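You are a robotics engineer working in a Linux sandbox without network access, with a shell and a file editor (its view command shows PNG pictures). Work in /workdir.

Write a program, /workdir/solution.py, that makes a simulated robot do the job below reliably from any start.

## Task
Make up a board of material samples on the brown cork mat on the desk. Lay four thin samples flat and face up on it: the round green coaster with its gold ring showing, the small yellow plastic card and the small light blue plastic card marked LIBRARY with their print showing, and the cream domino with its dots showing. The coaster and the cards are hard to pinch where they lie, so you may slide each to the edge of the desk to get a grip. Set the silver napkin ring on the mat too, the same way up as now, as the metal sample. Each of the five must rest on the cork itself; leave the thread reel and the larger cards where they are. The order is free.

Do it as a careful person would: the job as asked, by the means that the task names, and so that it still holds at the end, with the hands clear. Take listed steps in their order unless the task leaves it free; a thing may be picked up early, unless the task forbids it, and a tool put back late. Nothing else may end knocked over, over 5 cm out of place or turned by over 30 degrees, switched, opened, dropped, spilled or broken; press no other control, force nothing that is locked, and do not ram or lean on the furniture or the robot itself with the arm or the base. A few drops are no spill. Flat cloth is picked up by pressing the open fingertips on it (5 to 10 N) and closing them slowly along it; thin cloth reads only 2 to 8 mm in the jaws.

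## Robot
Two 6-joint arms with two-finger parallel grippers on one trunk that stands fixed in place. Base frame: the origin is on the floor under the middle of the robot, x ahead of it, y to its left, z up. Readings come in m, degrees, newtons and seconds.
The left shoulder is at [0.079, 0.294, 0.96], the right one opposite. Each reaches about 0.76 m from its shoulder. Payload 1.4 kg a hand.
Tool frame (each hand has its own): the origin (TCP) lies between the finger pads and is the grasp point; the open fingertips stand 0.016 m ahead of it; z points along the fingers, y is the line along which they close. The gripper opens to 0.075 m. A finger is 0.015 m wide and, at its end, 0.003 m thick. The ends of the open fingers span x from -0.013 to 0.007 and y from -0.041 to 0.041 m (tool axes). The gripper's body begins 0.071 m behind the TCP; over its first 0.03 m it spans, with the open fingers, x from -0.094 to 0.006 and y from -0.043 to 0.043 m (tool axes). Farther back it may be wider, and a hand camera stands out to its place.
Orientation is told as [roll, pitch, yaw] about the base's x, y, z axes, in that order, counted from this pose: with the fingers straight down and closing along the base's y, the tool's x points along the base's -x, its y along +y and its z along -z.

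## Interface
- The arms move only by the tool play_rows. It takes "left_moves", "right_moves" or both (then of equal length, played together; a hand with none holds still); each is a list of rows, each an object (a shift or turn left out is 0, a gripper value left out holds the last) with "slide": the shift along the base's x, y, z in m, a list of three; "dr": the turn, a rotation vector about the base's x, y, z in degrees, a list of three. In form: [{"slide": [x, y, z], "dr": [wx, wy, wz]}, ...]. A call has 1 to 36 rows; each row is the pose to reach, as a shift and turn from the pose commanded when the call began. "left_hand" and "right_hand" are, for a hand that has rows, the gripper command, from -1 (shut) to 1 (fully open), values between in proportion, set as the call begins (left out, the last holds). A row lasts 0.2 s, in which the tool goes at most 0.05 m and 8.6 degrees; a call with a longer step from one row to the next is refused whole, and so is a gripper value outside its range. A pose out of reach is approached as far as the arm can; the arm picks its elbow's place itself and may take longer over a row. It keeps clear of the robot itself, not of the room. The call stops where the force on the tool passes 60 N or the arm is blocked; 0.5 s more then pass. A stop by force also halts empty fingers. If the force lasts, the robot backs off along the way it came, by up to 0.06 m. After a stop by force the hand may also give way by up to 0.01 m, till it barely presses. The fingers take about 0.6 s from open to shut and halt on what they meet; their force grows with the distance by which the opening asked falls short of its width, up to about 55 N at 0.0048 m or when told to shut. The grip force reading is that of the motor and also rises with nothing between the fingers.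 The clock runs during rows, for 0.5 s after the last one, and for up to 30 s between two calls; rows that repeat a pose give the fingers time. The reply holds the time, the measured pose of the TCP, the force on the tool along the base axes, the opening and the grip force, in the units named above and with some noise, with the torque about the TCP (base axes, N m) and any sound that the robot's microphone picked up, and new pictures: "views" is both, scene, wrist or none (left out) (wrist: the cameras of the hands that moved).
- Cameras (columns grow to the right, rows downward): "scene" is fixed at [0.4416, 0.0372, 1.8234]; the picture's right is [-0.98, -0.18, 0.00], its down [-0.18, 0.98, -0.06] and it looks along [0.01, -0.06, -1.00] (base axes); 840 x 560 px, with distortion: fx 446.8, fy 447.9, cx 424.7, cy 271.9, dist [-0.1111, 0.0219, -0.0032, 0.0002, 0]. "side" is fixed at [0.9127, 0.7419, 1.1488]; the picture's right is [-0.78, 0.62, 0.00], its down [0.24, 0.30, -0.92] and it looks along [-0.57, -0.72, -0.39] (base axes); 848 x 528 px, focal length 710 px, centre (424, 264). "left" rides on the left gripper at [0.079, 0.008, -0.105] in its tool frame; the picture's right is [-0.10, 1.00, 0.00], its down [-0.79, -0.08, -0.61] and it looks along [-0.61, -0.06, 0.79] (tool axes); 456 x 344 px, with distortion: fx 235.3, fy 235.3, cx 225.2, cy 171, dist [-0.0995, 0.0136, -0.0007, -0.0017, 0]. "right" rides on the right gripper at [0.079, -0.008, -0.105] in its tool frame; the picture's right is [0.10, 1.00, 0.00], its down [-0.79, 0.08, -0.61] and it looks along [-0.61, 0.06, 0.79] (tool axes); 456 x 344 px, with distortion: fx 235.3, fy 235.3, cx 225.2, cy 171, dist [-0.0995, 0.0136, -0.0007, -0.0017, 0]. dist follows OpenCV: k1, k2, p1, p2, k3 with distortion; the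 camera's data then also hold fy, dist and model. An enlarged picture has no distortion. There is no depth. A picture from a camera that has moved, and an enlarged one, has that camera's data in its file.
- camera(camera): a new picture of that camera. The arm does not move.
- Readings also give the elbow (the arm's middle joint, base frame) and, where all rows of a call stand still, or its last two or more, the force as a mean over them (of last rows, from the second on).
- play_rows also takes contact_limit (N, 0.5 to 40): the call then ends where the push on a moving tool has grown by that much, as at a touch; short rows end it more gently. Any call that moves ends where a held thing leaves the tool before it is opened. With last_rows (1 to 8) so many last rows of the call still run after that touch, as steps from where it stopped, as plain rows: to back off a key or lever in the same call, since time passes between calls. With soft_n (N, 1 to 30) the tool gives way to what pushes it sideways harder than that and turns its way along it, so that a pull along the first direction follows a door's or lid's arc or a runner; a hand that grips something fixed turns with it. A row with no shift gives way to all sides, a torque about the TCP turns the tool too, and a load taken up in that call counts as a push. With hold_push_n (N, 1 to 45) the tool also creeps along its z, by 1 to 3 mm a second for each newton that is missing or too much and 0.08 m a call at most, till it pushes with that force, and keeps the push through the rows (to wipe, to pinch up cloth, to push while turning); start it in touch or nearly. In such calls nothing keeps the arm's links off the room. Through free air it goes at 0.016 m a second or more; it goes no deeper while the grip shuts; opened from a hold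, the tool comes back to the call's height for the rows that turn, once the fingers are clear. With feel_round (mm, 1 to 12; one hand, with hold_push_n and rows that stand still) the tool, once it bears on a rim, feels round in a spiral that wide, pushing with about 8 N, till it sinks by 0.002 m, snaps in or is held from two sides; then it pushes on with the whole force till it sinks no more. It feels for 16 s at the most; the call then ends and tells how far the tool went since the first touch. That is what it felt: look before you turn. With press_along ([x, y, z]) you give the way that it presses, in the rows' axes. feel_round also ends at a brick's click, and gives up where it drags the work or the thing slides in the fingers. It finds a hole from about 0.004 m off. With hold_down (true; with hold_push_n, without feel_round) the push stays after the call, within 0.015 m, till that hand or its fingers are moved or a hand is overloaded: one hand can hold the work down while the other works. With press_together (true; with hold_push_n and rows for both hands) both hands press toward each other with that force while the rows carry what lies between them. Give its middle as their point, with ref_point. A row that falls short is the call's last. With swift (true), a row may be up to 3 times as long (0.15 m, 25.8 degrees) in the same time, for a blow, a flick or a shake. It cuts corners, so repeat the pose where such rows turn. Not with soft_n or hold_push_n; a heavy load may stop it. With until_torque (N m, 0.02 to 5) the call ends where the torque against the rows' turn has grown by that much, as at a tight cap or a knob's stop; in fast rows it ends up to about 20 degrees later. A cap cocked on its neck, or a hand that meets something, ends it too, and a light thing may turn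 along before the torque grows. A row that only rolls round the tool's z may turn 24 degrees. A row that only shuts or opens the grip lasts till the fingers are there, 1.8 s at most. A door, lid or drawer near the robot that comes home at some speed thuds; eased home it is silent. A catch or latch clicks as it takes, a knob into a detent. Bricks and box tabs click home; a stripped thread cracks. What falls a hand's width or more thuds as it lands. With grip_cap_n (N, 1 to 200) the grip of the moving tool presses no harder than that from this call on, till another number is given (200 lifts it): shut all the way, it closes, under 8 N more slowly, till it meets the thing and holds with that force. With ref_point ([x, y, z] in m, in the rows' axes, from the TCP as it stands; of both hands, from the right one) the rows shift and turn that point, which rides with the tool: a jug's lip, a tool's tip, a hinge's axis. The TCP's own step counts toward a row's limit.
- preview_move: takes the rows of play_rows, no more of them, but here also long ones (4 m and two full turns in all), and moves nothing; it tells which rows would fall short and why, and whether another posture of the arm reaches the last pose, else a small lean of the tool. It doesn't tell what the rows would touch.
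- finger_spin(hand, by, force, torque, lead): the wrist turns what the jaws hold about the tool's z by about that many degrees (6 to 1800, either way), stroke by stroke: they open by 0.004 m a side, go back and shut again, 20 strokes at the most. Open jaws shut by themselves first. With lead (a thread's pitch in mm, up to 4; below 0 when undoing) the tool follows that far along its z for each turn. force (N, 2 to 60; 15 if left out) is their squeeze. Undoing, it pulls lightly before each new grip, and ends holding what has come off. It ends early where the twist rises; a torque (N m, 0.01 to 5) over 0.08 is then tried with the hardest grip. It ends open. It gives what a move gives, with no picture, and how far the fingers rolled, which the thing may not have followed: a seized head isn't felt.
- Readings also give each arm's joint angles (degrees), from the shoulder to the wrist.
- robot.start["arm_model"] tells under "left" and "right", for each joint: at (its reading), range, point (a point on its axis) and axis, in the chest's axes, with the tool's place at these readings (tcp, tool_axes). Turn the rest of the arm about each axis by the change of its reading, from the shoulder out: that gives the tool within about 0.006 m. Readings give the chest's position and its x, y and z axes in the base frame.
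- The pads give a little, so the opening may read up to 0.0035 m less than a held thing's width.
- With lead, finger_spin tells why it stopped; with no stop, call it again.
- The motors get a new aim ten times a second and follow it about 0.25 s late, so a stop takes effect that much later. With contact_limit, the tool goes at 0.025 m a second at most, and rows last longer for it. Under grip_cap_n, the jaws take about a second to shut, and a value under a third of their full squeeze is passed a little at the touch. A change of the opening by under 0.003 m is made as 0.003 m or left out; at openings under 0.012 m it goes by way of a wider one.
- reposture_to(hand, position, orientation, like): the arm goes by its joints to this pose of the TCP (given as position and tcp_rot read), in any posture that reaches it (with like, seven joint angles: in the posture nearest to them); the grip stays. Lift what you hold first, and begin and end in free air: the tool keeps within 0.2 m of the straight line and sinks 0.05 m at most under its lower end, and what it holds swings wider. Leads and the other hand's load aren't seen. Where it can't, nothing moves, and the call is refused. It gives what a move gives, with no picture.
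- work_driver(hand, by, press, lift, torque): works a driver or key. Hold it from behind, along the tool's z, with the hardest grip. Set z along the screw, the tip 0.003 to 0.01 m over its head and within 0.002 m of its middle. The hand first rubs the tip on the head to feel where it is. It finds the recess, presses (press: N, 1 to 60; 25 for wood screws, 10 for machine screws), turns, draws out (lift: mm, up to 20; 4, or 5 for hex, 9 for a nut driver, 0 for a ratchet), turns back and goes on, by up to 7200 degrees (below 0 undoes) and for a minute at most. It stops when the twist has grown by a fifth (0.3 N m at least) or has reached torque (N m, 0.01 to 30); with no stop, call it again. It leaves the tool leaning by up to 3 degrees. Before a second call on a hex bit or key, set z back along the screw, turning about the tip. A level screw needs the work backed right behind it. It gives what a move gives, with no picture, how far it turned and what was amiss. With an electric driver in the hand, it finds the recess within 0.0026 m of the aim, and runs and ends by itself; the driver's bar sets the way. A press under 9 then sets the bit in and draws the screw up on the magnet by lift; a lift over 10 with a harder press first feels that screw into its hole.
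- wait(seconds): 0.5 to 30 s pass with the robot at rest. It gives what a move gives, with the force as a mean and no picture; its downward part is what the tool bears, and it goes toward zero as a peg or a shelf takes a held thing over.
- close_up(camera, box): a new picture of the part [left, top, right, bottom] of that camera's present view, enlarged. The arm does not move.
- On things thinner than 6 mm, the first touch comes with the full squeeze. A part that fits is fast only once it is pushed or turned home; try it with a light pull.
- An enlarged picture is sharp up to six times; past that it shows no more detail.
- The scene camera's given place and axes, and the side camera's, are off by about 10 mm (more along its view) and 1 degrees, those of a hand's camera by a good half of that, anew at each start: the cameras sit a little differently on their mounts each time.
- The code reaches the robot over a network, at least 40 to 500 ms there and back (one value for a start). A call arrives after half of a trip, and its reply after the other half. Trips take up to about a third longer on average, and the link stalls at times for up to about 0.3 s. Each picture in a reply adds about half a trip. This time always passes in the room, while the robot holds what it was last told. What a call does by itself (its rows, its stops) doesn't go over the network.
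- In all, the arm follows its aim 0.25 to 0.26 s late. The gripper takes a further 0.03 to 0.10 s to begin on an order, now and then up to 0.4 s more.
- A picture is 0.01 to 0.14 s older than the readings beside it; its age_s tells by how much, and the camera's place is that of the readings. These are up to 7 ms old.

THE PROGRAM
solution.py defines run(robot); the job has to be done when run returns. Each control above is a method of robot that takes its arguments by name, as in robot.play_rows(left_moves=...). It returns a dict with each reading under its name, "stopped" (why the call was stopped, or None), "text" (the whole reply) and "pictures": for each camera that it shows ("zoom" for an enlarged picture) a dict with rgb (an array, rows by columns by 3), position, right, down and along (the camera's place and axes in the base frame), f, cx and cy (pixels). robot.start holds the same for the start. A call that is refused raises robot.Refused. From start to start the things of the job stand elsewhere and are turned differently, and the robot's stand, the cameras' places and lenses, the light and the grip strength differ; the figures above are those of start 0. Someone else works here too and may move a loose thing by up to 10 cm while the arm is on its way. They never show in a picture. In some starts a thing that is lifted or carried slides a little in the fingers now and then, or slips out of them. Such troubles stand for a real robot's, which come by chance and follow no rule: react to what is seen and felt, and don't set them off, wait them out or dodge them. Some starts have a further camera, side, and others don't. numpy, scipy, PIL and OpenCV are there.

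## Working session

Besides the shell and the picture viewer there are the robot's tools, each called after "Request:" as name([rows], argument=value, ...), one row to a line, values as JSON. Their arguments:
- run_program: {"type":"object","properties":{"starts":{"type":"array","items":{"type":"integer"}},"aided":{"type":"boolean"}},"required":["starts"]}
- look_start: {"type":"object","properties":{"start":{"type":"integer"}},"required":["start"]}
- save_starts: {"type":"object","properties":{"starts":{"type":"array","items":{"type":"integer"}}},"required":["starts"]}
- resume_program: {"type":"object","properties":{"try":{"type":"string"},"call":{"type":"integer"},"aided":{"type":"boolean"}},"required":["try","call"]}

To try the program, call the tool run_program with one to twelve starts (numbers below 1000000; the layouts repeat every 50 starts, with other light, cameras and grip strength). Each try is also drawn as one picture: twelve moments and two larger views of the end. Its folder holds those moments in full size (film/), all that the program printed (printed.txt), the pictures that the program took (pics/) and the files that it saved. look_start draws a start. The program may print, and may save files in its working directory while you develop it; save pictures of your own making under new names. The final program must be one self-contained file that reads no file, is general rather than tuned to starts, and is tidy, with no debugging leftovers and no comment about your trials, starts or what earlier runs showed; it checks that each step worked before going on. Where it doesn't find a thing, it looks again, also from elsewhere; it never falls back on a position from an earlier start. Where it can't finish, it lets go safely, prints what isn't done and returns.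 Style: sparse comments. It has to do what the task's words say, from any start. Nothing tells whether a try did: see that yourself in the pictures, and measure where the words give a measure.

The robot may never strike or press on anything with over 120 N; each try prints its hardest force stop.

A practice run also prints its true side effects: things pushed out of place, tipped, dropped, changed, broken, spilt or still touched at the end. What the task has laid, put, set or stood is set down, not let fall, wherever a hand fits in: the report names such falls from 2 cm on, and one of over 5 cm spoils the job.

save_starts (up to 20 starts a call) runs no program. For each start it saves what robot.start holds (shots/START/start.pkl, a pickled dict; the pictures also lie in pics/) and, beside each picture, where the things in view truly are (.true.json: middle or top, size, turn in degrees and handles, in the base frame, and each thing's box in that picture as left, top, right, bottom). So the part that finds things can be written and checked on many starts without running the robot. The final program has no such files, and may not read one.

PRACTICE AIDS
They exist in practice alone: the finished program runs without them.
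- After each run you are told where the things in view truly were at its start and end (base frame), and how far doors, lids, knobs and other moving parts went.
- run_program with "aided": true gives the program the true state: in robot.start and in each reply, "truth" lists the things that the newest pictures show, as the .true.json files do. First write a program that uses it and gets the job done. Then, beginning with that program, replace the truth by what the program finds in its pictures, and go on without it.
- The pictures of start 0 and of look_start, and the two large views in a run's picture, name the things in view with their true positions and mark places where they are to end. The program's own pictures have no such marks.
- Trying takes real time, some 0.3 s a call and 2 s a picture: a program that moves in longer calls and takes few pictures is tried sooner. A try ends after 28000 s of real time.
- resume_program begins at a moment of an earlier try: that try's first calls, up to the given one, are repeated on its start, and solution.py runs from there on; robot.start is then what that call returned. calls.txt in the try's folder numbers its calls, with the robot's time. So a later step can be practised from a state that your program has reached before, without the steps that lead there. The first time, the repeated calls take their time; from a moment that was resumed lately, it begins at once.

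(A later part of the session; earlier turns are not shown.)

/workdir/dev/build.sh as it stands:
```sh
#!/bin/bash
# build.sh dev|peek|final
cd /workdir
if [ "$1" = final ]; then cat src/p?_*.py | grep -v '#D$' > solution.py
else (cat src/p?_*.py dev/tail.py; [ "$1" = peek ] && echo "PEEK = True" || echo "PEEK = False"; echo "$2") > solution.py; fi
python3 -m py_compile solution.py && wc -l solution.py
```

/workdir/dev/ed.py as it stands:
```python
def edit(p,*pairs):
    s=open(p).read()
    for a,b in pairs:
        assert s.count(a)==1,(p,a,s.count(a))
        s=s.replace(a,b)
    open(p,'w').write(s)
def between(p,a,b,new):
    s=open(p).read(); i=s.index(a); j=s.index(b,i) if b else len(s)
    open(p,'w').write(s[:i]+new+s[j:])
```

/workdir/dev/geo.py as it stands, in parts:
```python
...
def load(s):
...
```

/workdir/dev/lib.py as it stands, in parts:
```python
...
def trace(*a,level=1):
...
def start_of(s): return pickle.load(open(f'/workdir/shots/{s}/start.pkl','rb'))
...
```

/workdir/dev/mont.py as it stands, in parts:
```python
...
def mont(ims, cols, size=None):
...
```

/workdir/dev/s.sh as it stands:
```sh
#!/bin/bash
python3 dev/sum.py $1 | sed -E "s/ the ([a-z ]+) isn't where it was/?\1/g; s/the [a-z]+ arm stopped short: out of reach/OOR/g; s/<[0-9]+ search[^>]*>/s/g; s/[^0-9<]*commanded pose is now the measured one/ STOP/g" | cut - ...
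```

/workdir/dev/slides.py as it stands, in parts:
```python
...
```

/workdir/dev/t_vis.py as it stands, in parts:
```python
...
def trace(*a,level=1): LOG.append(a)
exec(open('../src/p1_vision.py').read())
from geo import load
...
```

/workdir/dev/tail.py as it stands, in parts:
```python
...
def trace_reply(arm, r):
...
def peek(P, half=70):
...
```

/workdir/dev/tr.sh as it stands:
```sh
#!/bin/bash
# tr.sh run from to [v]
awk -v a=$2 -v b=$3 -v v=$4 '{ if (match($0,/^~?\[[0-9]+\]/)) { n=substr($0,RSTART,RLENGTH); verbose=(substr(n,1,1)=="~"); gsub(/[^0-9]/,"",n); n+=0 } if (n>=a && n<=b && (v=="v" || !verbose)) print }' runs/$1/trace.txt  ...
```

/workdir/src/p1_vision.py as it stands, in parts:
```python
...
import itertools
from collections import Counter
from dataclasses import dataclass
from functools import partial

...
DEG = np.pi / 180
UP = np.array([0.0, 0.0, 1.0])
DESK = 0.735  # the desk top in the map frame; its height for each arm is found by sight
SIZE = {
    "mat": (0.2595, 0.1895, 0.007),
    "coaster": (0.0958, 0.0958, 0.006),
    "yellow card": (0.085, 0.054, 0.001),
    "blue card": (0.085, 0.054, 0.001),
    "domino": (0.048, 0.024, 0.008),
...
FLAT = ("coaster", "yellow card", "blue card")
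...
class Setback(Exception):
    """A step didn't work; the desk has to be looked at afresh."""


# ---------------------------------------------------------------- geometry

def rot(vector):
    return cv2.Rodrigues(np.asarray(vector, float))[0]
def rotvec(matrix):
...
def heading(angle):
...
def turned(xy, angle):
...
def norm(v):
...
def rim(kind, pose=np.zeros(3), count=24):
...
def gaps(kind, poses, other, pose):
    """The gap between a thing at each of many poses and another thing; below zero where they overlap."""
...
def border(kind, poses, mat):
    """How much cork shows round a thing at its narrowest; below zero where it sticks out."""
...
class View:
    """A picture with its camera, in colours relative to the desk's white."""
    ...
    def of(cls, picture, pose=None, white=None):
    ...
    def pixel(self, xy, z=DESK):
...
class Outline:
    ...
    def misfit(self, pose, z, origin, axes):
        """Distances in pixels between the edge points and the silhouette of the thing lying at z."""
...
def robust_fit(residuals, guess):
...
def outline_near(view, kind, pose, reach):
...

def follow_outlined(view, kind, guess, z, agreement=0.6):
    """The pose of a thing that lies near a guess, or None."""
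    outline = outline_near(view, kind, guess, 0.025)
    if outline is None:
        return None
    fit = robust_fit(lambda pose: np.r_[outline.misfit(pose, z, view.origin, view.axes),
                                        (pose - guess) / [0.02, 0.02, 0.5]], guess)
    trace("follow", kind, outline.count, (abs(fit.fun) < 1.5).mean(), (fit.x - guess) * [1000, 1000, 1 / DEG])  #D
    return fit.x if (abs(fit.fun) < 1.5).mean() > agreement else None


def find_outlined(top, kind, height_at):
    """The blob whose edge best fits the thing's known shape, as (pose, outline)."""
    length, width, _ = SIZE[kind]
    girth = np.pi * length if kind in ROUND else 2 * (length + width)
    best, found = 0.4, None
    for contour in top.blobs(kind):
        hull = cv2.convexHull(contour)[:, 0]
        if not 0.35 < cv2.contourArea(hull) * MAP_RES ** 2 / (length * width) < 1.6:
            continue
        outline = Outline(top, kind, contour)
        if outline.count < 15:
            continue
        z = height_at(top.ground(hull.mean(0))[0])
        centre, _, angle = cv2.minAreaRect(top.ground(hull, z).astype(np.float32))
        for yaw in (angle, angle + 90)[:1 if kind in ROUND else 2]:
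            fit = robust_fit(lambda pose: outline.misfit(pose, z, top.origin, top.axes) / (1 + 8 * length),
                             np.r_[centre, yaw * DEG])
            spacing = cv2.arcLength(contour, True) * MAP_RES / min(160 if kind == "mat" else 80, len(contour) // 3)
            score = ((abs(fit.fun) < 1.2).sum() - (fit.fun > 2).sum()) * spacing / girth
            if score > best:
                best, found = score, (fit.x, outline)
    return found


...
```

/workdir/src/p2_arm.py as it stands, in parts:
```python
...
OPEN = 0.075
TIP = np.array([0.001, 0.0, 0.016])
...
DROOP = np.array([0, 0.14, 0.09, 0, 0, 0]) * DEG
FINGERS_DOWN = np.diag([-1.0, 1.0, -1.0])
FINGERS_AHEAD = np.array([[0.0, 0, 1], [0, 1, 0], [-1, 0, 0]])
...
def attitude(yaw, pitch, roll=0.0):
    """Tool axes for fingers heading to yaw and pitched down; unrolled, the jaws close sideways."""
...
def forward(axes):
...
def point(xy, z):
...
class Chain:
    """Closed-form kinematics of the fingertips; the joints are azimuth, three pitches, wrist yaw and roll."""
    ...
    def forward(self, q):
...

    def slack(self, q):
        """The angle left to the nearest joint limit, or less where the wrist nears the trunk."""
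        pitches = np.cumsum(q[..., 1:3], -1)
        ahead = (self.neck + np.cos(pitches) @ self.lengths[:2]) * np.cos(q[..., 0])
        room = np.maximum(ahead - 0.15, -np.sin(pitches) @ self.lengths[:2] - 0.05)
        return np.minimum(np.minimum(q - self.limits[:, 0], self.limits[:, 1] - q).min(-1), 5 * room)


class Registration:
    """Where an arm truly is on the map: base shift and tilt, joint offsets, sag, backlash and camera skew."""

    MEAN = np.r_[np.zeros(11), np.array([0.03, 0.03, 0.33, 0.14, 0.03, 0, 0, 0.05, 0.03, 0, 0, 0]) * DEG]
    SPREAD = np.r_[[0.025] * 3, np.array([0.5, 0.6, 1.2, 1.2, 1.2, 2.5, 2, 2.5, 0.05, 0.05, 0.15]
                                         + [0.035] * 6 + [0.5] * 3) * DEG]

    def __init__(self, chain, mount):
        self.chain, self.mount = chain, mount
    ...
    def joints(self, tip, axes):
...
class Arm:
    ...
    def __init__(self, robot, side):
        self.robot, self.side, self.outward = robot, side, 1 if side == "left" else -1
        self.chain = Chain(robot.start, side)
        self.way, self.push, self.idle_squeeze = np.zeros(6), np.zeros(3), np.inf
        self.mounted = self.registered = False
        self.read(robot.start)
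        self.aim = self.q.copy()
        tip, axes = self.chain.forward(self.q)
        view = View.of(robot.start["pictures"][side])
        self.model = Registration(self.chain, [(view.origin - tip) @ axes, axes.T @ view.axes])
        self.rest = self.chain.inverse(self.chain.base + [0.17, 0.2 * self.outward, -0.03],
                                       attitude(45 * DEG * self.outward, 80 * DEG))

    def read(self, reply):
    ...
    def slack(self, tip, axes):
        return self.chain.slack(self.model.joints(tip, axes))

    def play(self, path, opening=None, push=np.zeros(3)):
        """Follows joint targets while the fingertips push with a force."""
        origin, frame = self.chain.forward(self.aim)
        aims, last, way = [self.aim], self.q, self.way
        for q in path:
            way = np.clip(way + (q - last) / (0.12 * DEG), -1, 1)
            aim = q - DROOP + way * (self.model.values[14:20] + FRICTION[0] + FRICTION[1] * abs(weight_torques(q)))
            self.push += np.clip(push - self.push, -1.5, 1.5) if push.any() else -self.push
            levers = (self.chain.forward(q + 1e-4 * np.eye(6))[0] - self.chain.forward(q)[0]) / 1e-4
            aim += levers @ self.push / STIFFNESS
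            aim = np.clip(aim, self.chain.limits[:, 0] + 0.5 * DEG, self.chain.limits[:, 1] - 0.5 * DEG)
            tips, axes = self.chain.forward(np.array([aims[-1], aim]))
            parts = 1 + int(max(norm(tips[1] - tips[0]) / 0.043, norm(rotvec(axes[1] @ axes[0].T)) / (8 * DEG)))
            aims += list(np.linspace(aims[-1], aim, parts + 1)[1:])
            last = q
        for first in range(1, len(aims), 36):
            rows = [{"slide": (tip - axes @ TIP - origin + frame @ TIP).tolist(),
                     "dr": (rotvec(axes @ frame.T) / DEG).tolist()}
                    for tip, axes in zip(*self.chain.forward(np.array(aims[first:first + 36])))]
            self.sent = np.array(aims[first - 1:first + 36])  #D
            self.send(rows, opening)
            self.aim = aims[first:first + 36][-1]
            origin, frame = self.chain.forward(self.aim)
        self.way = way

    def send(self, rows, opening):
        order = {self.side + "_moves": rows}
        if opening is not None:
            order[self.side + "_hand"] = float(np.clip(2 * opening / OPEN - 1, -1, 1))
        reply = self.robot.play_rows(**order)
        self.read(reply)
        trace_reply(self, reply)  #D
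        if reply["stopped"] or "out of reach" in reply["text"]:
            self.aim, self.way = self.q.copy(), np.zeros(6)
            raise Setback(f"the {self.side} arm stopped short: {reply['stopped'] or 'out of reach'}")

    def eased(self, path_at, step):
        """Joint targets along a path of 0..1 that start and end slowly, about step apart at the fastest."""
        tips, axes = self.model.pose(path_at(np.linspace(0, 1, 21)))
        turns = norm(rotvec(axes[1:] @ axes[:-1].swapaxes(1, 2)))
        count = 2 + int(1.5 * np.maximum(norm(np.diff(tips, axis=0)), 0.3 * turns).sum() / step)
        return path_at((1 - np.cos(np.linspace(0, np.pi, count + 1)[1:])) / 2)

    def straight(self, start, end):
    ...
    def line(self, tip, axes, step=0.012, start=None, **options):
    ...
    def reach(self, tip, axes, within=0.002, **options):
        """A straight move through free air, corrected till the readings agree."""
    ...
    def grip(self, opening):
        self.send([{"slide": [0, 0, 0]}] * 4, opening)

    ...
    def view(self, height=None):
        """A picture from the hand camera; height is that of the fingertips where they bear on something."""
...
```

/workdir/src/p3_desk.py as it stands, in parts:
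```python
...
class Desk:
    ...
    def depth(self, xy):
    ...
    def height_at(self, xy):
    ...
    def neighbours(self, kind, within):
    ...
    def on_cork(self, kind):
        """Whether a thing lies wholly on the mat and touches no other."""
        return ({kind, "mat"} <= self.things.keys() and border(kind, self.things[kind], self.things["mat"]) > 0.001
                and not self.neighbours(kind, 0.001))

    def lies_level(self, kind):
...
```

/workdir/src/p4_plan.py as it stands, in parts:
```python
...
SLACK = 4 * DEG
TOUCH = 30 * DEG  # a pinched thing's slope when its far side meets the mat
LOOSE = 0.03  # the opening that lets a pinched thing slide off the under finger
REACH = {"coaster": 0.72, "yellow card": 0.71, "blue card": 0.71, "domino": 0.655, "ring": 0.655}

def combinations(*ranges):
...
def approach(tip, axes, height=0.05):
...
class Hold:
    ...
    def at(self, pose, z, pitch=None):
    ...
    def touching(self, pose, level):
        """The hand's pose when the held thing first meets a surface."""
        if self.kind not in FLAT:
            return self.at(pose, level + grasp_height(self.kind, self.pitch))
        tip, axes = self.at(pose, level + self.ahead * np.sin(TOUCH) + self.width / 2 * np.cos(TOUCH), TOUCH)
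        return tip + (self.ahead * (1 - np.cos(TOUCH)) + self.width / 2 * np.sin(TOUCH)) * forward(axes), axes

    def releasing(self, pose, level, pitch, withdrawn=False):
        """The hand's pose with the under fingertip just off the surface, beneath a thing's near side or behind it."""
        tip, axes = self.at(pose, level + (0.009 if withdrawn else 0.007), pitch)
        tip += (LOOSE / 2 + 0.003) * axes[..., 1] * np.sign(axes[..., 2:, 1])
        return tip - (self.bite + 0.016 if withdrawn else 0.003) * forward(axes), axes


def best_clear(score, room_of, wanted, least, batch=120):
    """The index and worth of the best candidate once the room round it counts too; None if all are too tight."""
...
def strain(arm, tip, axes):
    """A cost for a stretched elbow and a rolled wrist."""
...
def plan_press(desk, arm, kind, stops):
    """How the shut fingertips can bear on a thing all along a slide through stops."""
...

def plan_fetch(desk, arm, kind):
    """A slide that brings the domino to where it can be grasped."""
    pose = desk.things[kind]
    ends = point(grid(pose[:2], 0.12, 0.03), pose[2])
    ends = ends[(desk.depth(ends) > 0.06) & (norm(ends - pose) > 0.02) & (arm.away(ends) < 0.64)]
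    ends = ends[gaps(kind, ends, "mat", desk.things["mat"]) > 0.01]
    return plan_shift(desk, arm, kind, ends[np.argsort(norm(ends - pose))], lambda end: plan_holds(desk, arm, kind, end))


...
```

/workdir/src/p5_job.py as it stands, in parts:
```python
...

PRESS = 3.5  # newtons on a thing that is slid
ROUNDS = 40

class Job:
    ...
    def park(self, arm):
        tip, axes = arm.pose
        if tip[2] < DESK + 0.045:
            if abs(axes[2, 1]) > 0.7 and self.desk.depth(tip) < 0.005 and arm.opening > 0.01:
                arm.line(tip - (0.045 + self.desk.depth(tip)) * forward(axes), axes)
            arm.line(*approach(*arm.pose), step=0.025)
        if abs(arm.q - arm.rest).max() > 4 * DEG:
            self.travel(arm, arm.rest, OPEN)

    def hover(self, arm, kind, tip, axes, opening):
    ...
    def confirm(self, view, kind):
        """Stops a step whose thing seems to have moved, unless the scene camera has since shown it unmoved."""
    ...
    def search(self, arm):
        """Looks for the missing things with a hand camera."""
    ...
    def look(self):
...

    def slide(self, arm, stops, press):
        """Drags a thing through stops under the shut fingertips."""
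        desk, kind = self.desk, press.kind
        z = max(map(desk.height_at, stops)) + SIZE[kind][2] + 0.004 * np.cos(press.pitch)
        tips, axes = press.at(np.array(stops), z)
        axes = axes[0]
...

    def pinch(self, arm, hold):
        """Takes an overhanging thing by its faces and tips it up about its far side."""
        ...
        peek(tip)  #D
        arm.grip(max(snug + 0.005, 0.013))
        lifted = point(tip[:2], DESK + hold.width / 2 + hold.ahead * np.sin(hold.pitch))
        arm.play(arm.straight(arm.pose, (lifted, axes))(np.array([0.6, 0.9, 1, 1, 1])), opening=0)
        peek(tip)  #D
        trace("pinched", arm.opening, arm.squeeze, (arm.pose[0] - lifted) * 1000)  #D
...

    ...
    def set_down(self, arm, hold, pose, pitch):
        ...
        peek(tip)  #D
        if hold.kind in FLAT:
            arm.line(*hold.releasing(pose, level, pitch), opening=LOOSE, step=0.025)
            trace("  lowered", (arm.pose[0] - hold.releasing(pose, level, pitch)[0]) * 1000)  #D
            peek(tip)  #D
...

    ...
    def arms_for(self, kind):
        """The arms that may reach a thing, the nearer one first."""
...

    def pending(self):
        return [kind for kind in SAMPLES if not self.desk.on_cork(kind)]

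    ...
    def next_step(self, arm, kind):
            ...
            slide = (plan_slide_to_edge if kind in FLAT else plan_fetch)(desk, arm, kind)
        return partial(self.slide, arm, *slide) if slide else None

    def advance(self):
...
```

```bash
cd /workdir && cat > /tmp/e.py <<'E'
exec(open('dev/ed.py').read())
edit('src/p1_vision.py',
('from collections import Counter\n','from collections import Counter\nfrom contextlib import suppress\n'),
('''has to be looked at afresh."""
''','''has to be looked at afresh."""


class Slipped(Setback):
    """The robot felt a thing leave its fingers."""
'''))
between('src/p1_vision.py','def follow_outlined','def find_outlined','''def follow_outlined(view, kind, guess, z):
    """The pose of a thing that lies near a guess, or None."""
    outline = outline_near(view, kind, guess, 0.025)
    if outline is None:
        return None
    fit = robust_fit(lambda v: np.r_[outline.misfit(guess + v[:3], z + v[3], view.origin, view.axes) / 1.5,
                                     v / [0.02, 0.02, 0.5, 0.004]], np.zeros(4))
    trace("follow", kind, outline.count, (abs(fit.fun) < 1.2).mean(), fit.x * [1000, 1000, 1 / DEG, 1000])  #D
    return guess + fit.x[:3] if (abs(fit.fun) < 1.2).mean() > 0.65 and abs(fit.x[3]) < 0.02 else None


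''')
between('src/p2_arm.py','''    def slack(self, q):
''','class Registration','''    def slack(self, q):
        """The angle left to the nearest joint limit, or less where the hand nears the robot's body."""
        pitches = np.cumsum(q[..., 1:4], -1)
        radii, drops = (np.cumsum(part(pitches) * self.lengths, -1) for part in (np.cos, np.sin))
        wrist = self.base + point(heading(q[..., :1]) * (self.neck + radii[..., 1:, None]), -drops[..., 1:])
        tip, axes = self.forward(q)
        hand = tip[..., None, :] + [[-0.045, 0, -0.1], [0.081, 0, -0.136]] @ axes.swapaxes(-1, -2)
        beyond = abs(np.concatenate([wrist, hand], -2) - (self.base[2] - 0.135) * UP) - PLATE
        room = (norm(np.maximum(beyond, 0)) - [0.051, 0.037, 0.055, 0.024]).min(-1)
        room = np.minimum(room, norm(hand[..., 1, :2] - self.base[:2]) - 0.064)
        return np.minimum(np.minimum(q - self.limits[:, 0], self.limits[:, 1] - q).min(-1), 8 * (room - 0.003))


''')
edit('src/p2_arm.py',
('FINGERS_DOWN = ','PLATE = np.array([0.158, 0.431, 0.027])  # half the size of the plate that the arms stand on\nFINGERS_DOWN = '),
('''        self.mounted = self.registered = False
''','''        self.mounted, self.registered, self.barred = False, False, []
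'''),
('''        return self.chain.slack(self.model.joints(tip, axes))
''','''        """As the chain's, but none near postures that the arm has failed to reach."""
        q = self.model.joints(tip, axes)
        return np.min([self.chain.slack(q)] + [norm(q - barred) - 6 * DEG for barred in self.barred], 0)
'''),
('''            self.send(rows, opening)
            self.aim = aims[first:first + 36][-1]
''','''            self.aim = aims[first:first + 36][-1]
            self.send(rows, opening)
'''),
('''            self.aim, self.way = self.q.copy(), np.zeros(6)
            raise Setback(''','''            missed, self.aim, self.way = self.aim, self.q.copy(), np.zeros(6)
            if "left the tool" in reply["text"]:
                raise Slipped(f"something slipped from the {self.side} hand")
            self.barred.append(missed)
            raise Setback('''))
edit('src/p3_desk.py',
('''        """Whether a thing lies wholly on the mat and touches no other."""
        return ({kind, "mat"} <= self.things.keys() and border(kind, self.things[kind], self.things["mat"]) > 0.001
                and not self.neighbours(kind, 0.001))
''','''        """Whether a thing lies on the mat and overlaps no other."""
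        return ({kind, "mat"} <= self.things.keys() and border(kind, self.things[kind], self.things["mat"]) > -0.001
                and not self.neighbours(kind, -0.001))
'''))
edit('src/p4_plan.py',
('''        return tip + (self.ahead * (1 - np.cos(TOUCH)) + self.width / 2 * np.sin(TOUCH)) * forward(axes), axes
''','''        return tip + (self.ahead * (1 - np.cos(TOUCH)) + self.width / 2 * np.sin(TOUCH) - SKID) * forward(axes), axes
'''),
('''(self.bite + 0.016 if withdrawn else 0.003) * forward''','''(SKID + (self.bite + 0.012 if withdrawn else self.bite / 2)) * forward'''),
('REACH = {','SKID = 0.006  # how far it runs on as it does\nREACH = {'),
('''def plan_fetch''','''def plan_anchor(desk, arm, stops):
    """A pose in which the shut fingertips hold the mat down, well aside from the other hand's slide."""
    mat = desk.things["mat"]
    x, y, pitch = combinations(np.linspace(-0.118, 0.118, 21), np.linspace(-0.083, 0.083, 15), [50 * DEG, 70 * DEG])
    tips = point(mat[:2] + turned(np.column_stack([x, y]), mat[2]), DESK + SIZE["mat"][2] + 0.004 * np.cos(pitch))
    axes = attitude(np.arctan2(*(tips - arm.chain.base).T[1::-1]), pitch)
    aside = ((tips[:, 1:2] - np.array(stops)[:, 1]) * arm.outward).min(1)
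    score = np.where((aside > 0.1) & (arm.slack(tips, axes) > SLACK), aside / 0.1 - strain(arm, tips, axes), -np.inf)
    best = best_clear(score, lambda i: desk.room(tips[i], axes[i], 0, ("mat",)), 0.012, 0.003)
    return best and (tips[best[0]], axes[best[0]])


def plan_fetch'''))
edit('src/p5_job.py',
('PRESS = 3.5  # newtons on a thing that is slid\n','''PRESS = 5.0  # newtons on a thing that is slid
PACE = {"coaster": 0.02, "yellow card": 0.006, "blue card": 0.006, "domino": 0.02}  # of a slide, metres a row
'''),
('arm.line(tip - (0.045 + self.desk.depth(tip)) * forward(axes), axes)','arm.line(tip - (0.045 + self.desk.depth(tip)) * forward(axes), axes, opening=0.05)'),
('''        arm.grip(max(snug + 0.005, 0.013))
''',''),
('''        arm.play(arm.straight(arm.pose, (lifted, axes))(np.array([0.6, 0.9, 1, 1, 1])), opening=0)
''','''        with suppress(Slipped):  # the closing jaws touch the thing off and on
            arm.grip(max(snug + 0.005, 0.013))
        with suppress(Slipped):
            arm.play(arm.straight(arm.pose, (lifted, axes))(np.array([0.6, 0.9, 1, 1, 1])), opening=0)
'''),
('''            arm.line(*hold.releasing(pose, level, pitch), opening=LOOSE, step=0.025)
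''','''            arm.grip(hold.width + 0.012)
            arm.line(*hold.releasing(pose, level, pitch), opening=LOOSE, step=0.025)
'''))
between('src/p5_job.py','    def slide(self','    def pinch','''    def bear_down(self, arm, tip, axes, force):
        arm.reach(tip + 0.008 * UP, axes, within=0.003)
        arm.line(tip, axes, step=0.004)
        arm.play([arm.model.joints(tip, axes)] * 5, push=-force * UP)
        trace("pressed", (arm.pose[0] - tip) * 1000)  #D

    def slide(self, arm, stops, press, anchor=None):
        """Drags a thing through stops under the shut fingertips, while the other hand may hold the mat."""
        desk, kind = self.desk, press.kind
        z = max(map(desk.height_at, stops)) + SIZE[kind][2] + 0.004 * np.cos(press.pitch)
        aim, axes = press.at(stops[0], z)
        lead = aim[:2] - stops[0][:2]
        trace("SLIDE", kind, arm.side, np.array(stops)[:, :2].ravel(), np.array([stops[0][2] + press.turn, press.pitch, press.roll]) / DEG, press.score)  #D
        if anchor:
            self.hover(self.other(arm), "mat", *approach(*anchor), 0)
            self.bear_down(self.other(arm), *anchor, 1.5 * PRESS)
        self.hover(arm, kind, *approach(aim, axes), 0)
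        self.bear_down(arm, aim, axes, PRESS)
        peek(aim)  #D
        if kind in FLAT:
            self.confirm(arm.view(z), kind)
        self.slides[kind] += 1
        now, slip = stops[0], 0
        for start, goal in zip(stops, stops[1:]):
            for _ in range(8):
                left = (goal - now) * [1, 1, 0]
                if slip > 0.012 or left @ (goal - start) < 0.002 * norm(goal - start):
                    break
                stroke = left * np.clip(norm(left) - 0.008, min(norm(left), 0.02), 0.07) / norm(left)
                arm.line(aim + stroke, axes, PACE[kind], (aim, axes), push=PRESS * (0.3 * left / norm(left) - UP))
                aim = aim + stroke
                reckoned = np.r_[arm.pose[0][:2] - lead, now[2]]
                seen = follow_outlined(arm.view(z), kind, reckoned, desk.height_at(goal)) if kind in FLAT else None
                now = reckoned if seen is None else seen
                slip = norm(now[:2] - reckoned[:2])
                trace("slid", (arm.pose[0] - aim) * 1000, "now", (now - goal)[:2] * 1000, "slip", slip * 1000)  #D
        peek(aim)  #D
        arm.line(arm.pose[0] + 0.015 * UP, arm.pose[1], step=0.008)

''')
edit('src/p5_job.py',
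('''    def pending(self):''','''    def other(self, arm):
        return self.arms[arm is self.arms[0]]

    def pending(self):'''),
('''        return partial(self.slide, arm, *slide) if slide else None
''','''        if not slide or gaps(kind, pose, "mat", desk.things["mat"]) > -0.002:
            return slide and partial(self.slide, arm, *slide)
        anchor = plan_anchor(desk, self.other(arm), slide[0])
        return anchor and partial(self.slide, arm, *slide, anchor)
'''))
E
python3 /tmp/e.py && cat > dev/x_nudge.py <<'E'
_w = Job.work
def _work(self):
    global SAMPLES
    SAMPLES = FLAT
    _w(self)
    desk = self.desk
    for kind in ("yellow card", "coaster", "blue card"):
        try:
            pose = desk.things[kind]
            ends = pose + point(0.02 * heading(np.arange(12) * 30 * DEG), 0.0)
            room = np.min([border(kind, ends, o) + 0.01 if n == "mat" else gaps(kind, ends, n, o) for n, o in desk.things.items() if n != kind], 0)
            stops = [pose, ends[room.argmax()]]
            for arm in self.arms_for(kind):
                press, anchor = plan_press(desk, arm, kind, stops), plan_anchor(desk, self.other(arm), stops)
                if press and anchor:
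                    self.slide(arm, stops, press, anchor); break
                trace("NO STEP", kind, bool(press), bool(anchor))
        except Setback as e: trace("SETBACK", e)
        self.look()
Job.work = _work
E
dev/build.sh dev "$(cat dev/x_nudge.py)"; python3 - <<'E'
exec(open('/workdir/dev/lib.py').read())
import re
D=pickle.load(open('runs/012_start11/body.pkl','rb')); C={s:Chain(start_of(11),s) for s in ('left','right')}
bad=[];ok=[]
for s,p,t in D:
    m=re.search(r'row (\d+): the arm would meet',t)
    if m: bad.append(C[s].slack(p[int(m[1])-1]))
    elif 'every' in t: ok.append(C[s].slack(p)[-1])
print(np.sort(bad)[-5:]/DEG, C['left'].slack(p[None]).shape)
E
```

```text
1709 solution.py
[1.39 1.53 1.88 4.3  4.98] (1, 35)
```

```bash
cd /workdir && cat > /tmp/e.py <<'E'
exec(open('dev/ed.py').read())
between('src/p2_arm.py','        for first in range(1, len(aims), 36):','    def eased','''        for first in range(1, len(aims), 36):
            self.send(np.array(aims[first:first + 36]), opening)
        self.way = way

    def send(self, aims, opening):
        tips, axes = self.chain.forward(np.vstack([self.aim, aims]))
        tcp = tips - axes @ TIP
        shifts, turns = (tcp[1:] - tcp[0]).round(6), (rotvec(axes[1:] @ axes[0].T) / DEG).round(4)
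        order = {self.side + "_moves": [{"slide": a.tolist(), "dr": b.tolist()} for a, b in zip(shifts, turns)]}
        if opening is not None:
            order[self.side + "_hand"] = float(np.clip(2 * opening / OPEN - 1, -1, 1))
        self.sent = np.vstack([self.aim, aims])  #D
        reply = self.robot.play_rows(**order)
        self.read(reply)
        trace_reply(self, reply)  #D
        self.aim = aims[-1]
        if reply["stopped"] or "out of reach" in reply["text"]:
            self.aim, self.way = self.q.copy(), np.zeros(6)
            if "left the tool" in reply["text"]:
                raise Slipped(f"something slipped from the {self.side} hand")
            self.barred.append(aims[-1])
            raise Setback(f"the {self.side} arm stopped short: {reply['stopped'] or 'out of reach'}")

''')
edit('src/p2_arm.py',('''        origin, frame = self.chain.forward(self.aim)
        aims, last''','''        aims, last'''),
('self.send([{"slide": [0, 0, 0]}] * 4, opening)','self.send(np.tile(self.aim, (4, 1)), opening)'))
E
python3 /tmp/e.py; dev/build.sh dev "$(cat dev/x_nudge.py)"
```

```text
1707 solution.py
```

Request:
run_program(starts=[11,12,16], aided=true)

```text
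start 11: the program ran to its end; ended at 730 s after 414 calls; force stops 0; side effects: none; picture: runs/013_start11/film.png
truly, at the start (base frame, m): coaster middle [0.411, -0.316, 0.732], turned 158.0 degrees; cork mat middle [0.505, 0.03, 0.733], turned -18.0 degrees; expired card middle [0.442, -0.425, 0.73], turned 16.0 degrees; expired card middle [0.526, 0.353, 0.73], turned 26.0 degrees; domino middle [0.592, -0.178, 0.733], turned -73.0 degrees; napkin ring middle [0.617, 0.333, 0.743], turned -86.0 degrees; thread reel middle [0.574, -0.344, 0.752], turned 173.0 degrees; recipe card middle [0.651, -0.464, 0.73], turned -94.0 degrees; lesson bill middle [0.639, -0.653, 0.73], turned -103.0 degrees; rechargeable battery middle [0.717, 0.234, 0.754], turned -97.0 degrees
truly, at the end (base frame, m): coaster middle [0.463, 0.037, 0.739], turned 125.0 degrees; cork mat middle [0.505, 0.03, 0.733], turned -18.0 degrees; expired card middle [0.551, -0.03, 0.737], turned 66.0 degrees; expired card middle [0.573, 0.069, 0.737], turned -15.0 degrees; domino middle [0.592, -0.178, 0.733], turned -73.0 degrees; napkin ring middle [0.617, 0.333, 0.743], turned -86.0 degrees; thread reel middle [0.574, -0.344, 0.752], turned 173.0 degrees
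truly, parts that move: label printer power button slides from 0 (shut) to 2 (open) mm: -0 at the start, -0 to -0 on the way, -0 at the end; battery tester test button slides from 0 (shut) to 2 (open) mm: -0 at the start, -0 to -0 on the way, -0 at the end; laminator power switch turns from 0 (shut) to 20 (open) degrees: -0 at the start, -0 to -0 on the way, -0 at the end; label printer z key slides from 0 (shut) to 2 (open) mm: -0 at the start, -0 to -0 on the way, -0 at the end; label printer clear button slides from 0 (shut) to 2 (open) mm: -0 at the start, -0 to -0 on the way, -0 at the end; label printer x key slides from 0 (shut) to 2 (open) mm: -0 at the start, -0 to -0 on the way, -0 at the end; label printer c key slides from 0 (shut) to 2 (open) mm: -0 at the start, -0 to -0 on the way, -0 at the end; label printer a key slides from 0 (shut) to 2 (open) mm: -0 at the start, -0 to -0 on the way, -0 at the end
Looking again: the yellow card isn't where it was.

start 12: the program ran to its end; ended at 465 s after 263 calls; force stops 0; side effects: none; picture: runs/013_start12/film.png
truly, at the start (base frame, m): coaster middle [0.544, -0.228, 0.743], turned -74.0 degrees; cork mat middle [0.578, 0.051, 0.743], turned -81.0 degrees; expired card middle [0.522, -0.361, 0.74], turned 22.0 degrees; expired card middle [0.545, 0.284, 0.74], turned -61.0 degrees; domino middle [0.684, -0.244, 0.744], turned -7.0 degrees; napkin ring middle [0.702, 0.234, 0.754], turned 178.0 degrees
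truly, at the end (base frame, m): coaster middle [0.593, -0.012, 0.75], turned -56.0 degrees; cork mat middle [0.579, 0.051, 0.743], turned -81.0 degrees; expired card middle [0.532, 0.089, 0.747], turned 75.0 degrees; expired card middle [0.629, 0.107, 0.747], turned -81.0 degrees; domino middle [0.684, -0.244, 0.744], turned -7.0 degrees; napkin ring middle [0.702, 0.234, 0.754], turned 178.0 degrees
truly, parts that move: label printer power button slides from 0 (shut) to 2 (open) mm: -0 at the start, -0 to -0 on the way, -0 at the end; label printer clear button slides from 0 (shut) to 2 (open) mm: -0 at the start, -0 to -0 on the way, -0 at the end; label printer z key slides from 0 (shut) to 2 (open) mm: -0 at the start, -0 to -0 on the way, -0 at the end; label printer x key slides from 0 (shut) to 2 (open) mm: -0 at the start, -0 to -0 on the way, -0 at the end; label printer c key slides from 0 (shut) to 2 (open) mm: -0 at the start, -0 to -0 on the way, -0 at the end; label printer v key slides from 0 (shut) to 2 (open) mm: -0 at the start, -0 to -0 on the way, -0 at the end; label printer print button slides from 0 (shut) to 2 (open) mm: -0 at the start, -0 to -0 on the way, -0 at the end; label printer b key slides from 0 (shut) to 2 (open) mm: -0 at the start, -0 to -0 on the way, -0 at the end
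Looking again: the blue card isn't where it was.

start 16: the program ran to its end; ended at 445 s after 237 calls; force stops 0; side effects: none; picture: runs/013_start16/film.png
truly, at the start (base frame, m): coaster middle [0.489, -0.111, 0.734], turned -27.0 degrees; cork mat middle [0.5, 0.085, 0.734], turned 13.0 degrees; expired card middle [0.538, -0.345, 0.731], turned -150.0 degrees; expired card middle [0.46, 0.403, 0.731], turned -131.0 degrees; domino middle [0.641, -0.189, 0.735], turned 59.0 degrees; napkin ring middle [0.58, 0.29, 0.745], turned -121.0 degrees; rechargeable battery middle [0.669, 0.332, 0.755], turned -89.0 degrees; rechargeable battery middle [0.668, 0.382, 0.755], turned -89.0 degrees; mobile phone middle [0.728, 0.213, 0.735], turned -89.0 degrees; rechargeable battery middle [0.714, 0.333, 0.755], turned -89.0 degrees; blunt pencil middle [0.742, 0.094, 0.734], turned -175.0 degrees; rechargeable battery middle [0.713, 0.383, 0.755], turned -89.0 degrees; label printer power button middle [0.698, -0.058, 0.763], slid to -0.0 (shut 0.0, open 0.002); blunt pencil middle [0.743, 0.044, 0.734], turned 178.0 degrees; label printer z key middle [0.726, -0.061, 0.763], slid to -0.0 (shut 0.0, open 0.002)
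truly, at the end (base frame, m): coaster middle [0.431, 0.073, 0.741], turned -7.0 degrees; cork mat middle [0.501, 0.086, 0.734], turned 13.0 degrees; expired card middle [0.565, 0.067, 0.738], turned -148.0 degrees; expired card middle [0.546, 0.138, 0.738], turned -145.0 degrees; domino middle [0.641, -0.189, 0.735], turned 59.0 degrees; napkin ring middle [0.58, 0.29, 0.745], turned -121.0 degrees
truly, parts that move: label printer power button slides from 0 (shut) to 2 (open) mm: -0 at the start, -0 to -0 on the way, -0 at the end; label printer z key slides from 0 (shut) to 2 (open) mm: -0 at the start, -0 to -0 on the way, -0 at the end; label printer x key slides from 0 (shut) to 2 (open) mm: -0 at the start, -0 to -0 on the way, -0 at the end; battery tester test button slides from 0 (shut) to 2 (open) mm: -0 at the start, -0 to -0 on the way, -0 at the end; label printer clear button slides from 0 (shut) to 2 (open) mm: -0 at the start, -0 to -0 on the way, -0 at the end; label printer c key slides from 0 (shut) to 2 (open) mm: -0 at the start, -0 to -0 on the way, -0 at the end; label printer v key slides from 0 (shut) to 2 (open) mm: -0 at the start, -0 to -0 on the way, -0 at the end; label printer a key slides from 0 (shut) to 2 (open) mm: -0 at the start, -0 to -0 on the way, -0 at the end
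```

```bash
cd /workdir && grep -h -A12 CRASH runs/013_*/trace.txt; dev/s.sh 013; python3 dev/slides.py 013; python3 dev/rel.py 013
```

```text
11 [414] cpu 64.74 n=5 border=-252 gap=15 sC sC sC sC pC sY pY <164 ?yellow card> pY sB pB sC sC sC sC sC sC pC sY sC <383 ?mat> sB
12 [263] cpu 37.35 n=5 border=-197 gap=23 sC pC sY pY sB pB <165 ?blue card> pB sY sC sB
16 [237] cpu 35.47 n=5 border=-230 gap=15 sC pC sY pY sB pB <180 NO STEP yellow card True False> sY <182 ?mat> <187 NO STEP coaster True False> sC sB
11 c126:+19(p70 z0) c94:+11(p70 z0) c62:+8(p70 z0) c46:+3(p70 z0) y182:-0(p70 z0) b140:-1(p70 z0) c227:+41(p70 z-0) c241:+40(p70 z-0) c211:+34(p70 z0) c166:+25(p70 z0) c136:+20(p70 z0)
12 c70:+3(p70 z2) y103:+2(p70 z1) b69:-1(p70 z0) y20:+3(p65 z1) c20:+1(p50 z0) b20:+3(p50 z0)
16 c91:+2(p70 z1) y196:-1(p70 z1) b179:+2(p70 z0) c20:-3(p65 z1) b20:-0(p70 z1)
11 c+36-315 y-4+7(-0 h22 r-10) b+1-0(-0 h22 r1) c+1-1(+1 h20 r2)
12 c+9-1(+7 h20 r3) y+1+2(+2 h20 r-7) b-1-4(+1 h22 r3)
16 c-3+2(-3 h19 r1) y-2+3(-1 h21 r-6) b+0-8(-0 h21 r5)
```

```bash
cd /workdir && dev/tr.sh 013_start11 55 142 | grep -v -E "survey|there\?|reached" | cut -c1-150 | awk 'NR<14 || NR>42'; for s in 11 12 16; do grep -B3 SETBACK runs/013_start$s/trace.txt | grep -v '^~' | sed -E 's/  +/ /g' | cut -c1-170; done
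```

```text
[56] registered [ 8.5 -4.53 3.11] [-0.35 -1.47 1.04 0.12 0.84 2.28 1.44 -0.49 0.05 0.03 0.4 0.12 0.02 -0.01 0.01 0.05 0.03 -0.13 0.45 -0.07] 37.9
[56] SLIDE coaster right [ 0.4097 -0.3111 0.3838 -0.188 ] [10. 70. 0.] -0.0458
[58] sight right [('mat', 78, 1.0), ('coaster', 80, 0.74), ('yellow card', 80, 1.0)] [ 0.7312 -0.3138 -0.2851] [-0.1995 -0.0839 -0.296 ]
[58] follow coaster 80 1.0 [ 0.43 0.45 0. -1.72]
[60] TRUE coaster (0.411, -0.316, 0.733) 158.0 0
[61] pressed [-1.63 -0.9 0.32]
[62] follow coaster 74 1.0 [ 0.33 0.72 0. -2.37]
[63] TRUE coaster (0.405, -0.285, 0.732) 158.0 0
[64] follow coaster 76 0.975 [ 7.63 -30.78 0. -2.76]
[64] slid [ 0.41 -5.68 0.49] now [ 19.5 -91. ] slip 31.71
[65] TRUE coaster (0.405, -0.285, 0.733) 158.0 0
[71] SLIDE coaster right [ 0.403 -0.2804 0.3838 -0.1881] [10. 70. 0.] -0.044
[73] sight right [('mat', 92, 0.99), ('coaster', 80, 0.6), ('yellow card', 67, 1.0)] [ 0.3079 0.3255 -0.263 ] [-0.0537 -0.1194 0.0823]
[126] TRUE coaster (0.411, -0.25, 0.733) 138.0 0
[126] pinched 0.0 44.2 [ 1.4 -0.01 0.26]
[129] follow mat 96 1.0 [-0.0945 0.1214 -0.0176 -0.5977]
[130] sight right [('mat', 114, 0.99)] [ 0.85 -1.15 -1.56] [-0.357 0.4114 0.133 ]
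[130] SET coaster [0.449 0.069 0.9223] 54.0 [ 62.41 -29.4 64.74 32.27 -58.14 -20.88]
[134] lowered [2.02 1.96 3.57]
[141] SLIDE yellow card right [ 0.4415 -0.4196 0.3482 -0.5763] [-30. 70. 0.] -0.0588
[164] sight right [('yellow card', 65, 1.0)] [-8.79 5.03 -3.57] [0.0554 0.6628 0.0696]
[164] follow yellow card 65 1.0 [ 6.05 -4.02 -1. 2.5 ]
[164] there? yellow card [ 6.05 -4.02]
[164] SETBACK the yellow card isn't where it was
--
[383] sight right [('mat', 96, 0.69), ('yellow card', 79, 1.0), ('blue card', 64, 0.7)] [-0.65 -2.9 0.15] [-0.0181 0.0664 -0.069 ]
[383] follow mat 96 0.57 [ 28.11 12.16 0.25 -17.77]
[383] there? mat None
[383] SETBACK the mat isn't where it was
[165] sight left [('mat', 29, 0.72), ('blue card', 40, 0.78)] [-54.18 -25.16 40.87] [6.18 2.99 9.32]
[165] follow blue card 40 0.7273 [ 53.32 -3.81 0.3 -31.17]
[165] there? blue card None
[165] SETBACK the blue card isn't where it was
[182] sight left [('yellow card', 61, 0.67), ('blue card', 59, 0.53)] [-45.12 -0.99 42.86] [14.16 -0.34 8.59]
[182] there? mat None
[182] SETBACK the mat isn't where it was
```

```bash
cd /workdir && for r in runs/009_* runs/010_* runs/013_*; do echo -n "${r##*start} idle $(grep registered $r/trace.txt | awk '{printf "%s ",$NF}') | "; grep -E "PINCH|pinched" $r/trace.txt | awk '/PINCH/{k=substr($3,1,1)} /pinched/{printf "%s:%s/%s ",k,$3*1000,$4}'; echo; done; cat > dev/sights.py <<'E'
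exec(open('/workdir/dev/lib.py').read())
def sights(run):
    f=open(f'{run}/sights.pkl','rb'); out=[]
    while True:
        try: out.append(pickle.load(f))
        except EOFError: return out
E
python3 - <<'E'
exec(open('dev/sights.py').read()); np.set_printoptions(precision=0)
n=0
for r in sorted(glob.glob('runs/01[03]_*')):
    for s in sights(r):
        n+=1
        if r.endswith('010_start12') and s['n']>380: continue
        good=(abs(s['fun'])<1).mean()
        if s['n']>57 and (good<0.7 or abs(s['x'][:3]).max()>0.007): print(r[5:],s['n'],s['side'][0],'H' if s['held'] else '',[(o[0][0],len(o[1])) for o in s['outlines']],round(good,2),s['x'][:3]*1000,s['x'][3:]/DEG,s['q']/DEG)
print(n)
E
```

```text
2 idle 40.9 43.0  | c:5.1/57.5 y:0/57.6 b:0/56.5 
3 idle 39.6 41.7  | c:5/55.3 y:0/55.2 b:0/55.0 
4 idle 43.3 39.7  | c:5.1/55.8 y:0/51.1 b:0/55.7 
5 idle 44.3 43.7  | c:5.2/58.1 y:0/57.5 b:0/58.2 
6 idle 42.0 45.3  | c:5/59.3 y:0/58.5 b:0/58.6 
7 idle 37.6 40.6  | c:5.1/52.9 y:0/52.3 b:0.1/53.2 
8 idle 40.3 39.5  | c:5.3/57.6 y:0/52.5 b:0/56.8 
9 idle 40.0 43.3  | c:5.1/56.6 y:0/53.0 b:0/51.1 
10 idle 37.4 40.6  | c:5.1/56.0 y:0/56.2 b:0/55.8 
11 idle 45.3 38.4  | b:0/58.3 c:5.2/59.1 
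12 idle 40.7 41.7  | y:0/50.0 b:0/50.4 c:5.3/52.8 
13 idle 39.3 39.2  | c:5.2/54.6 y:0/51.9 b:0/51.5 
14 idle 42.5 39.8  | c:5.1/58.3 y:0/55.3 b:0/59.0 
15 idle 40.6 40.2  | c:5/51.7 y:0/48.0 b:0/51.7 
16 idle 41.7 45.3  | c:5/59.2 y:0/54.1 b:0/45.4 b:0/56.4 
17 idle 40.2 36.7  | c:5/52.0 y:0/51.9 b:0/52.0 
11 idle 45.8 37.9  | c:0/44.2 y:0/57.4 b:0/58.9 c:4.8/59.2 
12 idle 40.7 41.0  | c:5.3/52.6 y:0/53.0 b:0/53.1 
16 idle 41.3 45.0  | c:5/59.5 y:0/58.6 b:0/52.9 
010_start10 240 l H [('m', 122), ('y', 56)] 0.1 [ -8. -19.  13.] [ 3. 31. 10.] [-29. -36.  51.  42.   5.  -6.]
010_start10 264 r H [('m', 77), ('b', 76)] 0.41 [-15.   3.   6.] [-14.  73. -21.] [ 30. -41.  79.  10. -17.  15.]
010_start11 219 l  [('b', 47)] 0.6 [  6.   1. 165.] [ 17.  39. -10.] [ 46. -47. 120.  -8. -75. -18.]
010_start11 226 l  [('b', 44)] 0.6 [  2.  -3. 148.] [12. 39. -1.] [ 46. -48. 120.  -8. -75. -18.]
010_start11 247 r H [('m', 102)] 0.49 [-32.  10.  53.] [-15.   5.   0.] [ 30. -38.  57.  43.  -1.   2.]
010_start11 296 l H [('m', 77), ('b', 55)] 0.28 [-31.  11.  49.] [ 2. 35. 13.] [-30. -43.  76.  29.  15. -22.]
010_start12 225 l  [('m', 30), ('b', 53)] 0.62 [-18.  -2.  11.] [ 4. -1.  1.] [ 36. -41. 126. -56. -68. -63.]
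010_start12 268 l  [('m', 72)] 0.53 [ 39. -16.  -1.] [23. 42. 13.] [ -6. -33.  50.  29.  -2.   1.]
010_start12 373 r H [('m', 30), ('b', 60)] 0.35 [-39.  22.  47.] [-14.   3. -14.] [ 48. -35.  80. -13. -14. -79.]
010_start13 181 l  [('b', 56)] 0.53 [120. -12.  11.] [ 1. 59.  0.] [ 38. -41. 128. -50. -70. -58.]
010_start13 206 r  [('m', 120), ('b', 49)] 0.43 [ 60.   4. -12.] [-2. 32. -2.] [ 24. -30.  43.  49. -27.  39.]
010_start13 214 r H [('m', 52), ('c', 39), ('y', 21), ('b', 19)] 0.66 [-2.  1. -2.] [-1.  0. -0.] [ 49. -36.  66.  32. -27.  39.]
010_start13 235 l H [('c', 26), ('b', 59)] 0.73 [-10.   5.   8.] [ 2.  2. -0.] [-29. -35.  63.  34.  15. -24.]
010_start14 235 r  [('m', 79), ('y', 53)] 0.48 [ 6.  3. 39.] [-10.   8.   4.] [ 24. -37.  55.  39. -15.  21.]
010_start14 242 r H [('m', 113), ('c', 41), ('y', 41), ('b', 27)] 0.63 [-2. -1. -1.] [-0.  0.  0.] [ 53. -28.  47.  40. -19.  29.]
010_start14 253 l  [('m', 86), ('y', 47), ('b', 45)] 0.4 [170. -88. 247.] [ 39.  44. -12.] [ -4. -61.  94.  28.   2.   0.]
010_start14 261 l H [('c', 24), ('y', 39)] 0.9 [ 8. -6. -6.] [-1.  2. -2.] [-21. -43.  77.  29.   9. -14.]
010_start15 199 l  [('b', 53)] 0.58 [  4. -11. 158.] [-1. 42. 13.] [ 41. -38. 119. -56. -68. -64.]
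010_start15 249 r  [('m', 82), ('c', 48), ('b', 54)] 0.34 [ -4.  15. 164.] [-19.  28.  -0.] [ 18. -37.  56.  41. -14.  20.]
010_start15 293 l H [('y', 54)] 0.93 [-7.  5.  1.] [0. 1. 0.] [-19. -38.  75.   7.  12. -13.]
010_start16 142 r  [('y', 42)] 0.85 [-27.   4.  20.] [-3.  4. -3.] [-54. -46. 116.  13.  77.  10.]
010_start16 243 r  [('y', 38)] 0.95 [  4.  15. -15.] [1. 1. 1.] [  1. -30.  43.  52.  33. -48.]
010_start16 250 r  [('y', 38)] 0.98 [  9.  12. -11.] [1. 1. 2.] [  1. -30.  43.  52.  33. -48.]
010_start16 340 l H [('m', 83), ('y', 29)] 0.67 [-58.  16.  62.] [-3.  4. -2.] [-32. -46. 107. -25.  26.  75.]
010_start17 205 r H [('m', 56), ('c', 28), ('b', 31)] 0.64 [-2. -3.  1.] [0. 1. 1.] [ 45. -32.  60.  22. -10.  12.]
010_start17 225 l H [('m', 129), ('y', 47), ('b', 79)] 0.2 [  9.   2. 107.] [ 3. 60. 34.] [-14. -31.  56.  27.  10. -10.]
013_start11 164 r  [('y', 65)] 1.0 [-9.  5. -4.] [0. 1. 0.] [-86. -45. 126. -38.  73.  45.]
013_start11 226 l H [('m', 83), ('y', 43)] 0.46 [ 37. -71.  72.] [32. 41. 15.] [-10. -34.  80.  -6. -40. -55.]
013_start11 357 l  [('m', 139), ('c', 48), ('y', 33)] 0.68 [-2.  1.  1.] [0. 0. 0.] [-27. -77. 129.  -6.   3.   2.]
013_start12 165 l  [('m', 29), ('b', 40)] 0.69 [-54. -25.  41.] [6. 3. 9.] [ 37. -41. 125. -54. -68. -62.]
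013_start12 173 l  [('m', 28), ('b', 53)] 0.62 [-33.   3.  22.] [4. 0. 2.] [ 37. -42. 125. -53. -68. -62.]
013_start12 182 l H [('m', 110), ('y', 49)] 0.29 [-132. -151.  166.] [ 57.   7. -74.] [ -1. -31.  71.   5. -43. -57.]
013_start16 126 r H [('m', 58), ('c', 31)] 0.79 [  4. -10.  -2.] [ 4.  5. -5.] [ 39. -37.  89. -20. -21. 103.]
013_start16 160 l  [('b', 52)] 0.62 [ 10.   2. 120.] [ -6.  34. -14.] [ 74. -41. 125. -52. -71. -55.]
013_start16 169 l H [('m', 78), ('y', 61)] 0.34 [ 61. -15.  66.] [-13.  48.  25.] [-12. -48. 121. -42.  -9. -82.]
013_start16 182 l  [('y', 61), ('b', 59)] 0.59 [-45.  -1.  43.] [14. -0.  9.] [-12. -48.  82.  17.   1.   1.]
013_start16 189 l  [('y', 61), ('b', 56)] 0.61 [-31.   3.  31.] [10.  0.  6.] [-11. -48.  82.  17.   1.   1.]
410
```

```bash
cd /workdir && cat >> dev/sights.py <<'E'
import json,re,os
sys.path.insert(0,'/workdir/dev'); from mont import mont
def pic_at(run,n):
    calls=[l.split() for l in open(run+'/calls.txt') if l[0].isdigit()]
    idx=[int(c[0]) for c in calls if c[3] in('camera','close_up')].index(n)
    names=[f for f in sorted(glob.glob(run+'/pics/*.png'),key=lambda f:int(os.path.basename(f).split('_')[0])) if not os.path.basename(f).startswith('000')]
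    f=names[idx]; p=json.load(open(f[:-3]+'json')); p['rgb']=cv2.imread(f)[...,::-1].copy(); return p
def cam_of(s):
    a=s['axes']@rot(s['values'][20:]); return s['tip']+a@s['mount'][0],a@s['mount'][1]
def draw(run,n):
    s=[s for s in sights(run) if s['n']==n][0]; v=View.of(pic_at(run,n),cam_of(s)); im=v.rgb[...,::-1].copy()
    for kind,rays,_,pose,z in s['outlines']:
        cv2.polylines(im,[v.pixel(rim(kind,pose,96),z+SIZE[kind][2]).round().astype(np.int32)],True,(0,255,0),1)
        d=rays@v.axes.T
        for u in v.pixel(v.origin[:2]+d[:,:2]*0.1,v.origin[2]+d[:,2]*0.1): cv2.circle(im,tuple(u.round().astype(int)),1,(0,0,255),-1)
    return im
E
python3 - <<'E'
exec(open('dev/sights.py').read())
cv2.imwrite('view/a.png',mont([draw('runs/'+r,n) for r,n in [('010_start11',219),('013_start12',165),('010_start13',181),('010_start14',253),('013_start16',182),('010_start15',249)]],3))
E
```

```text
(no output)
```

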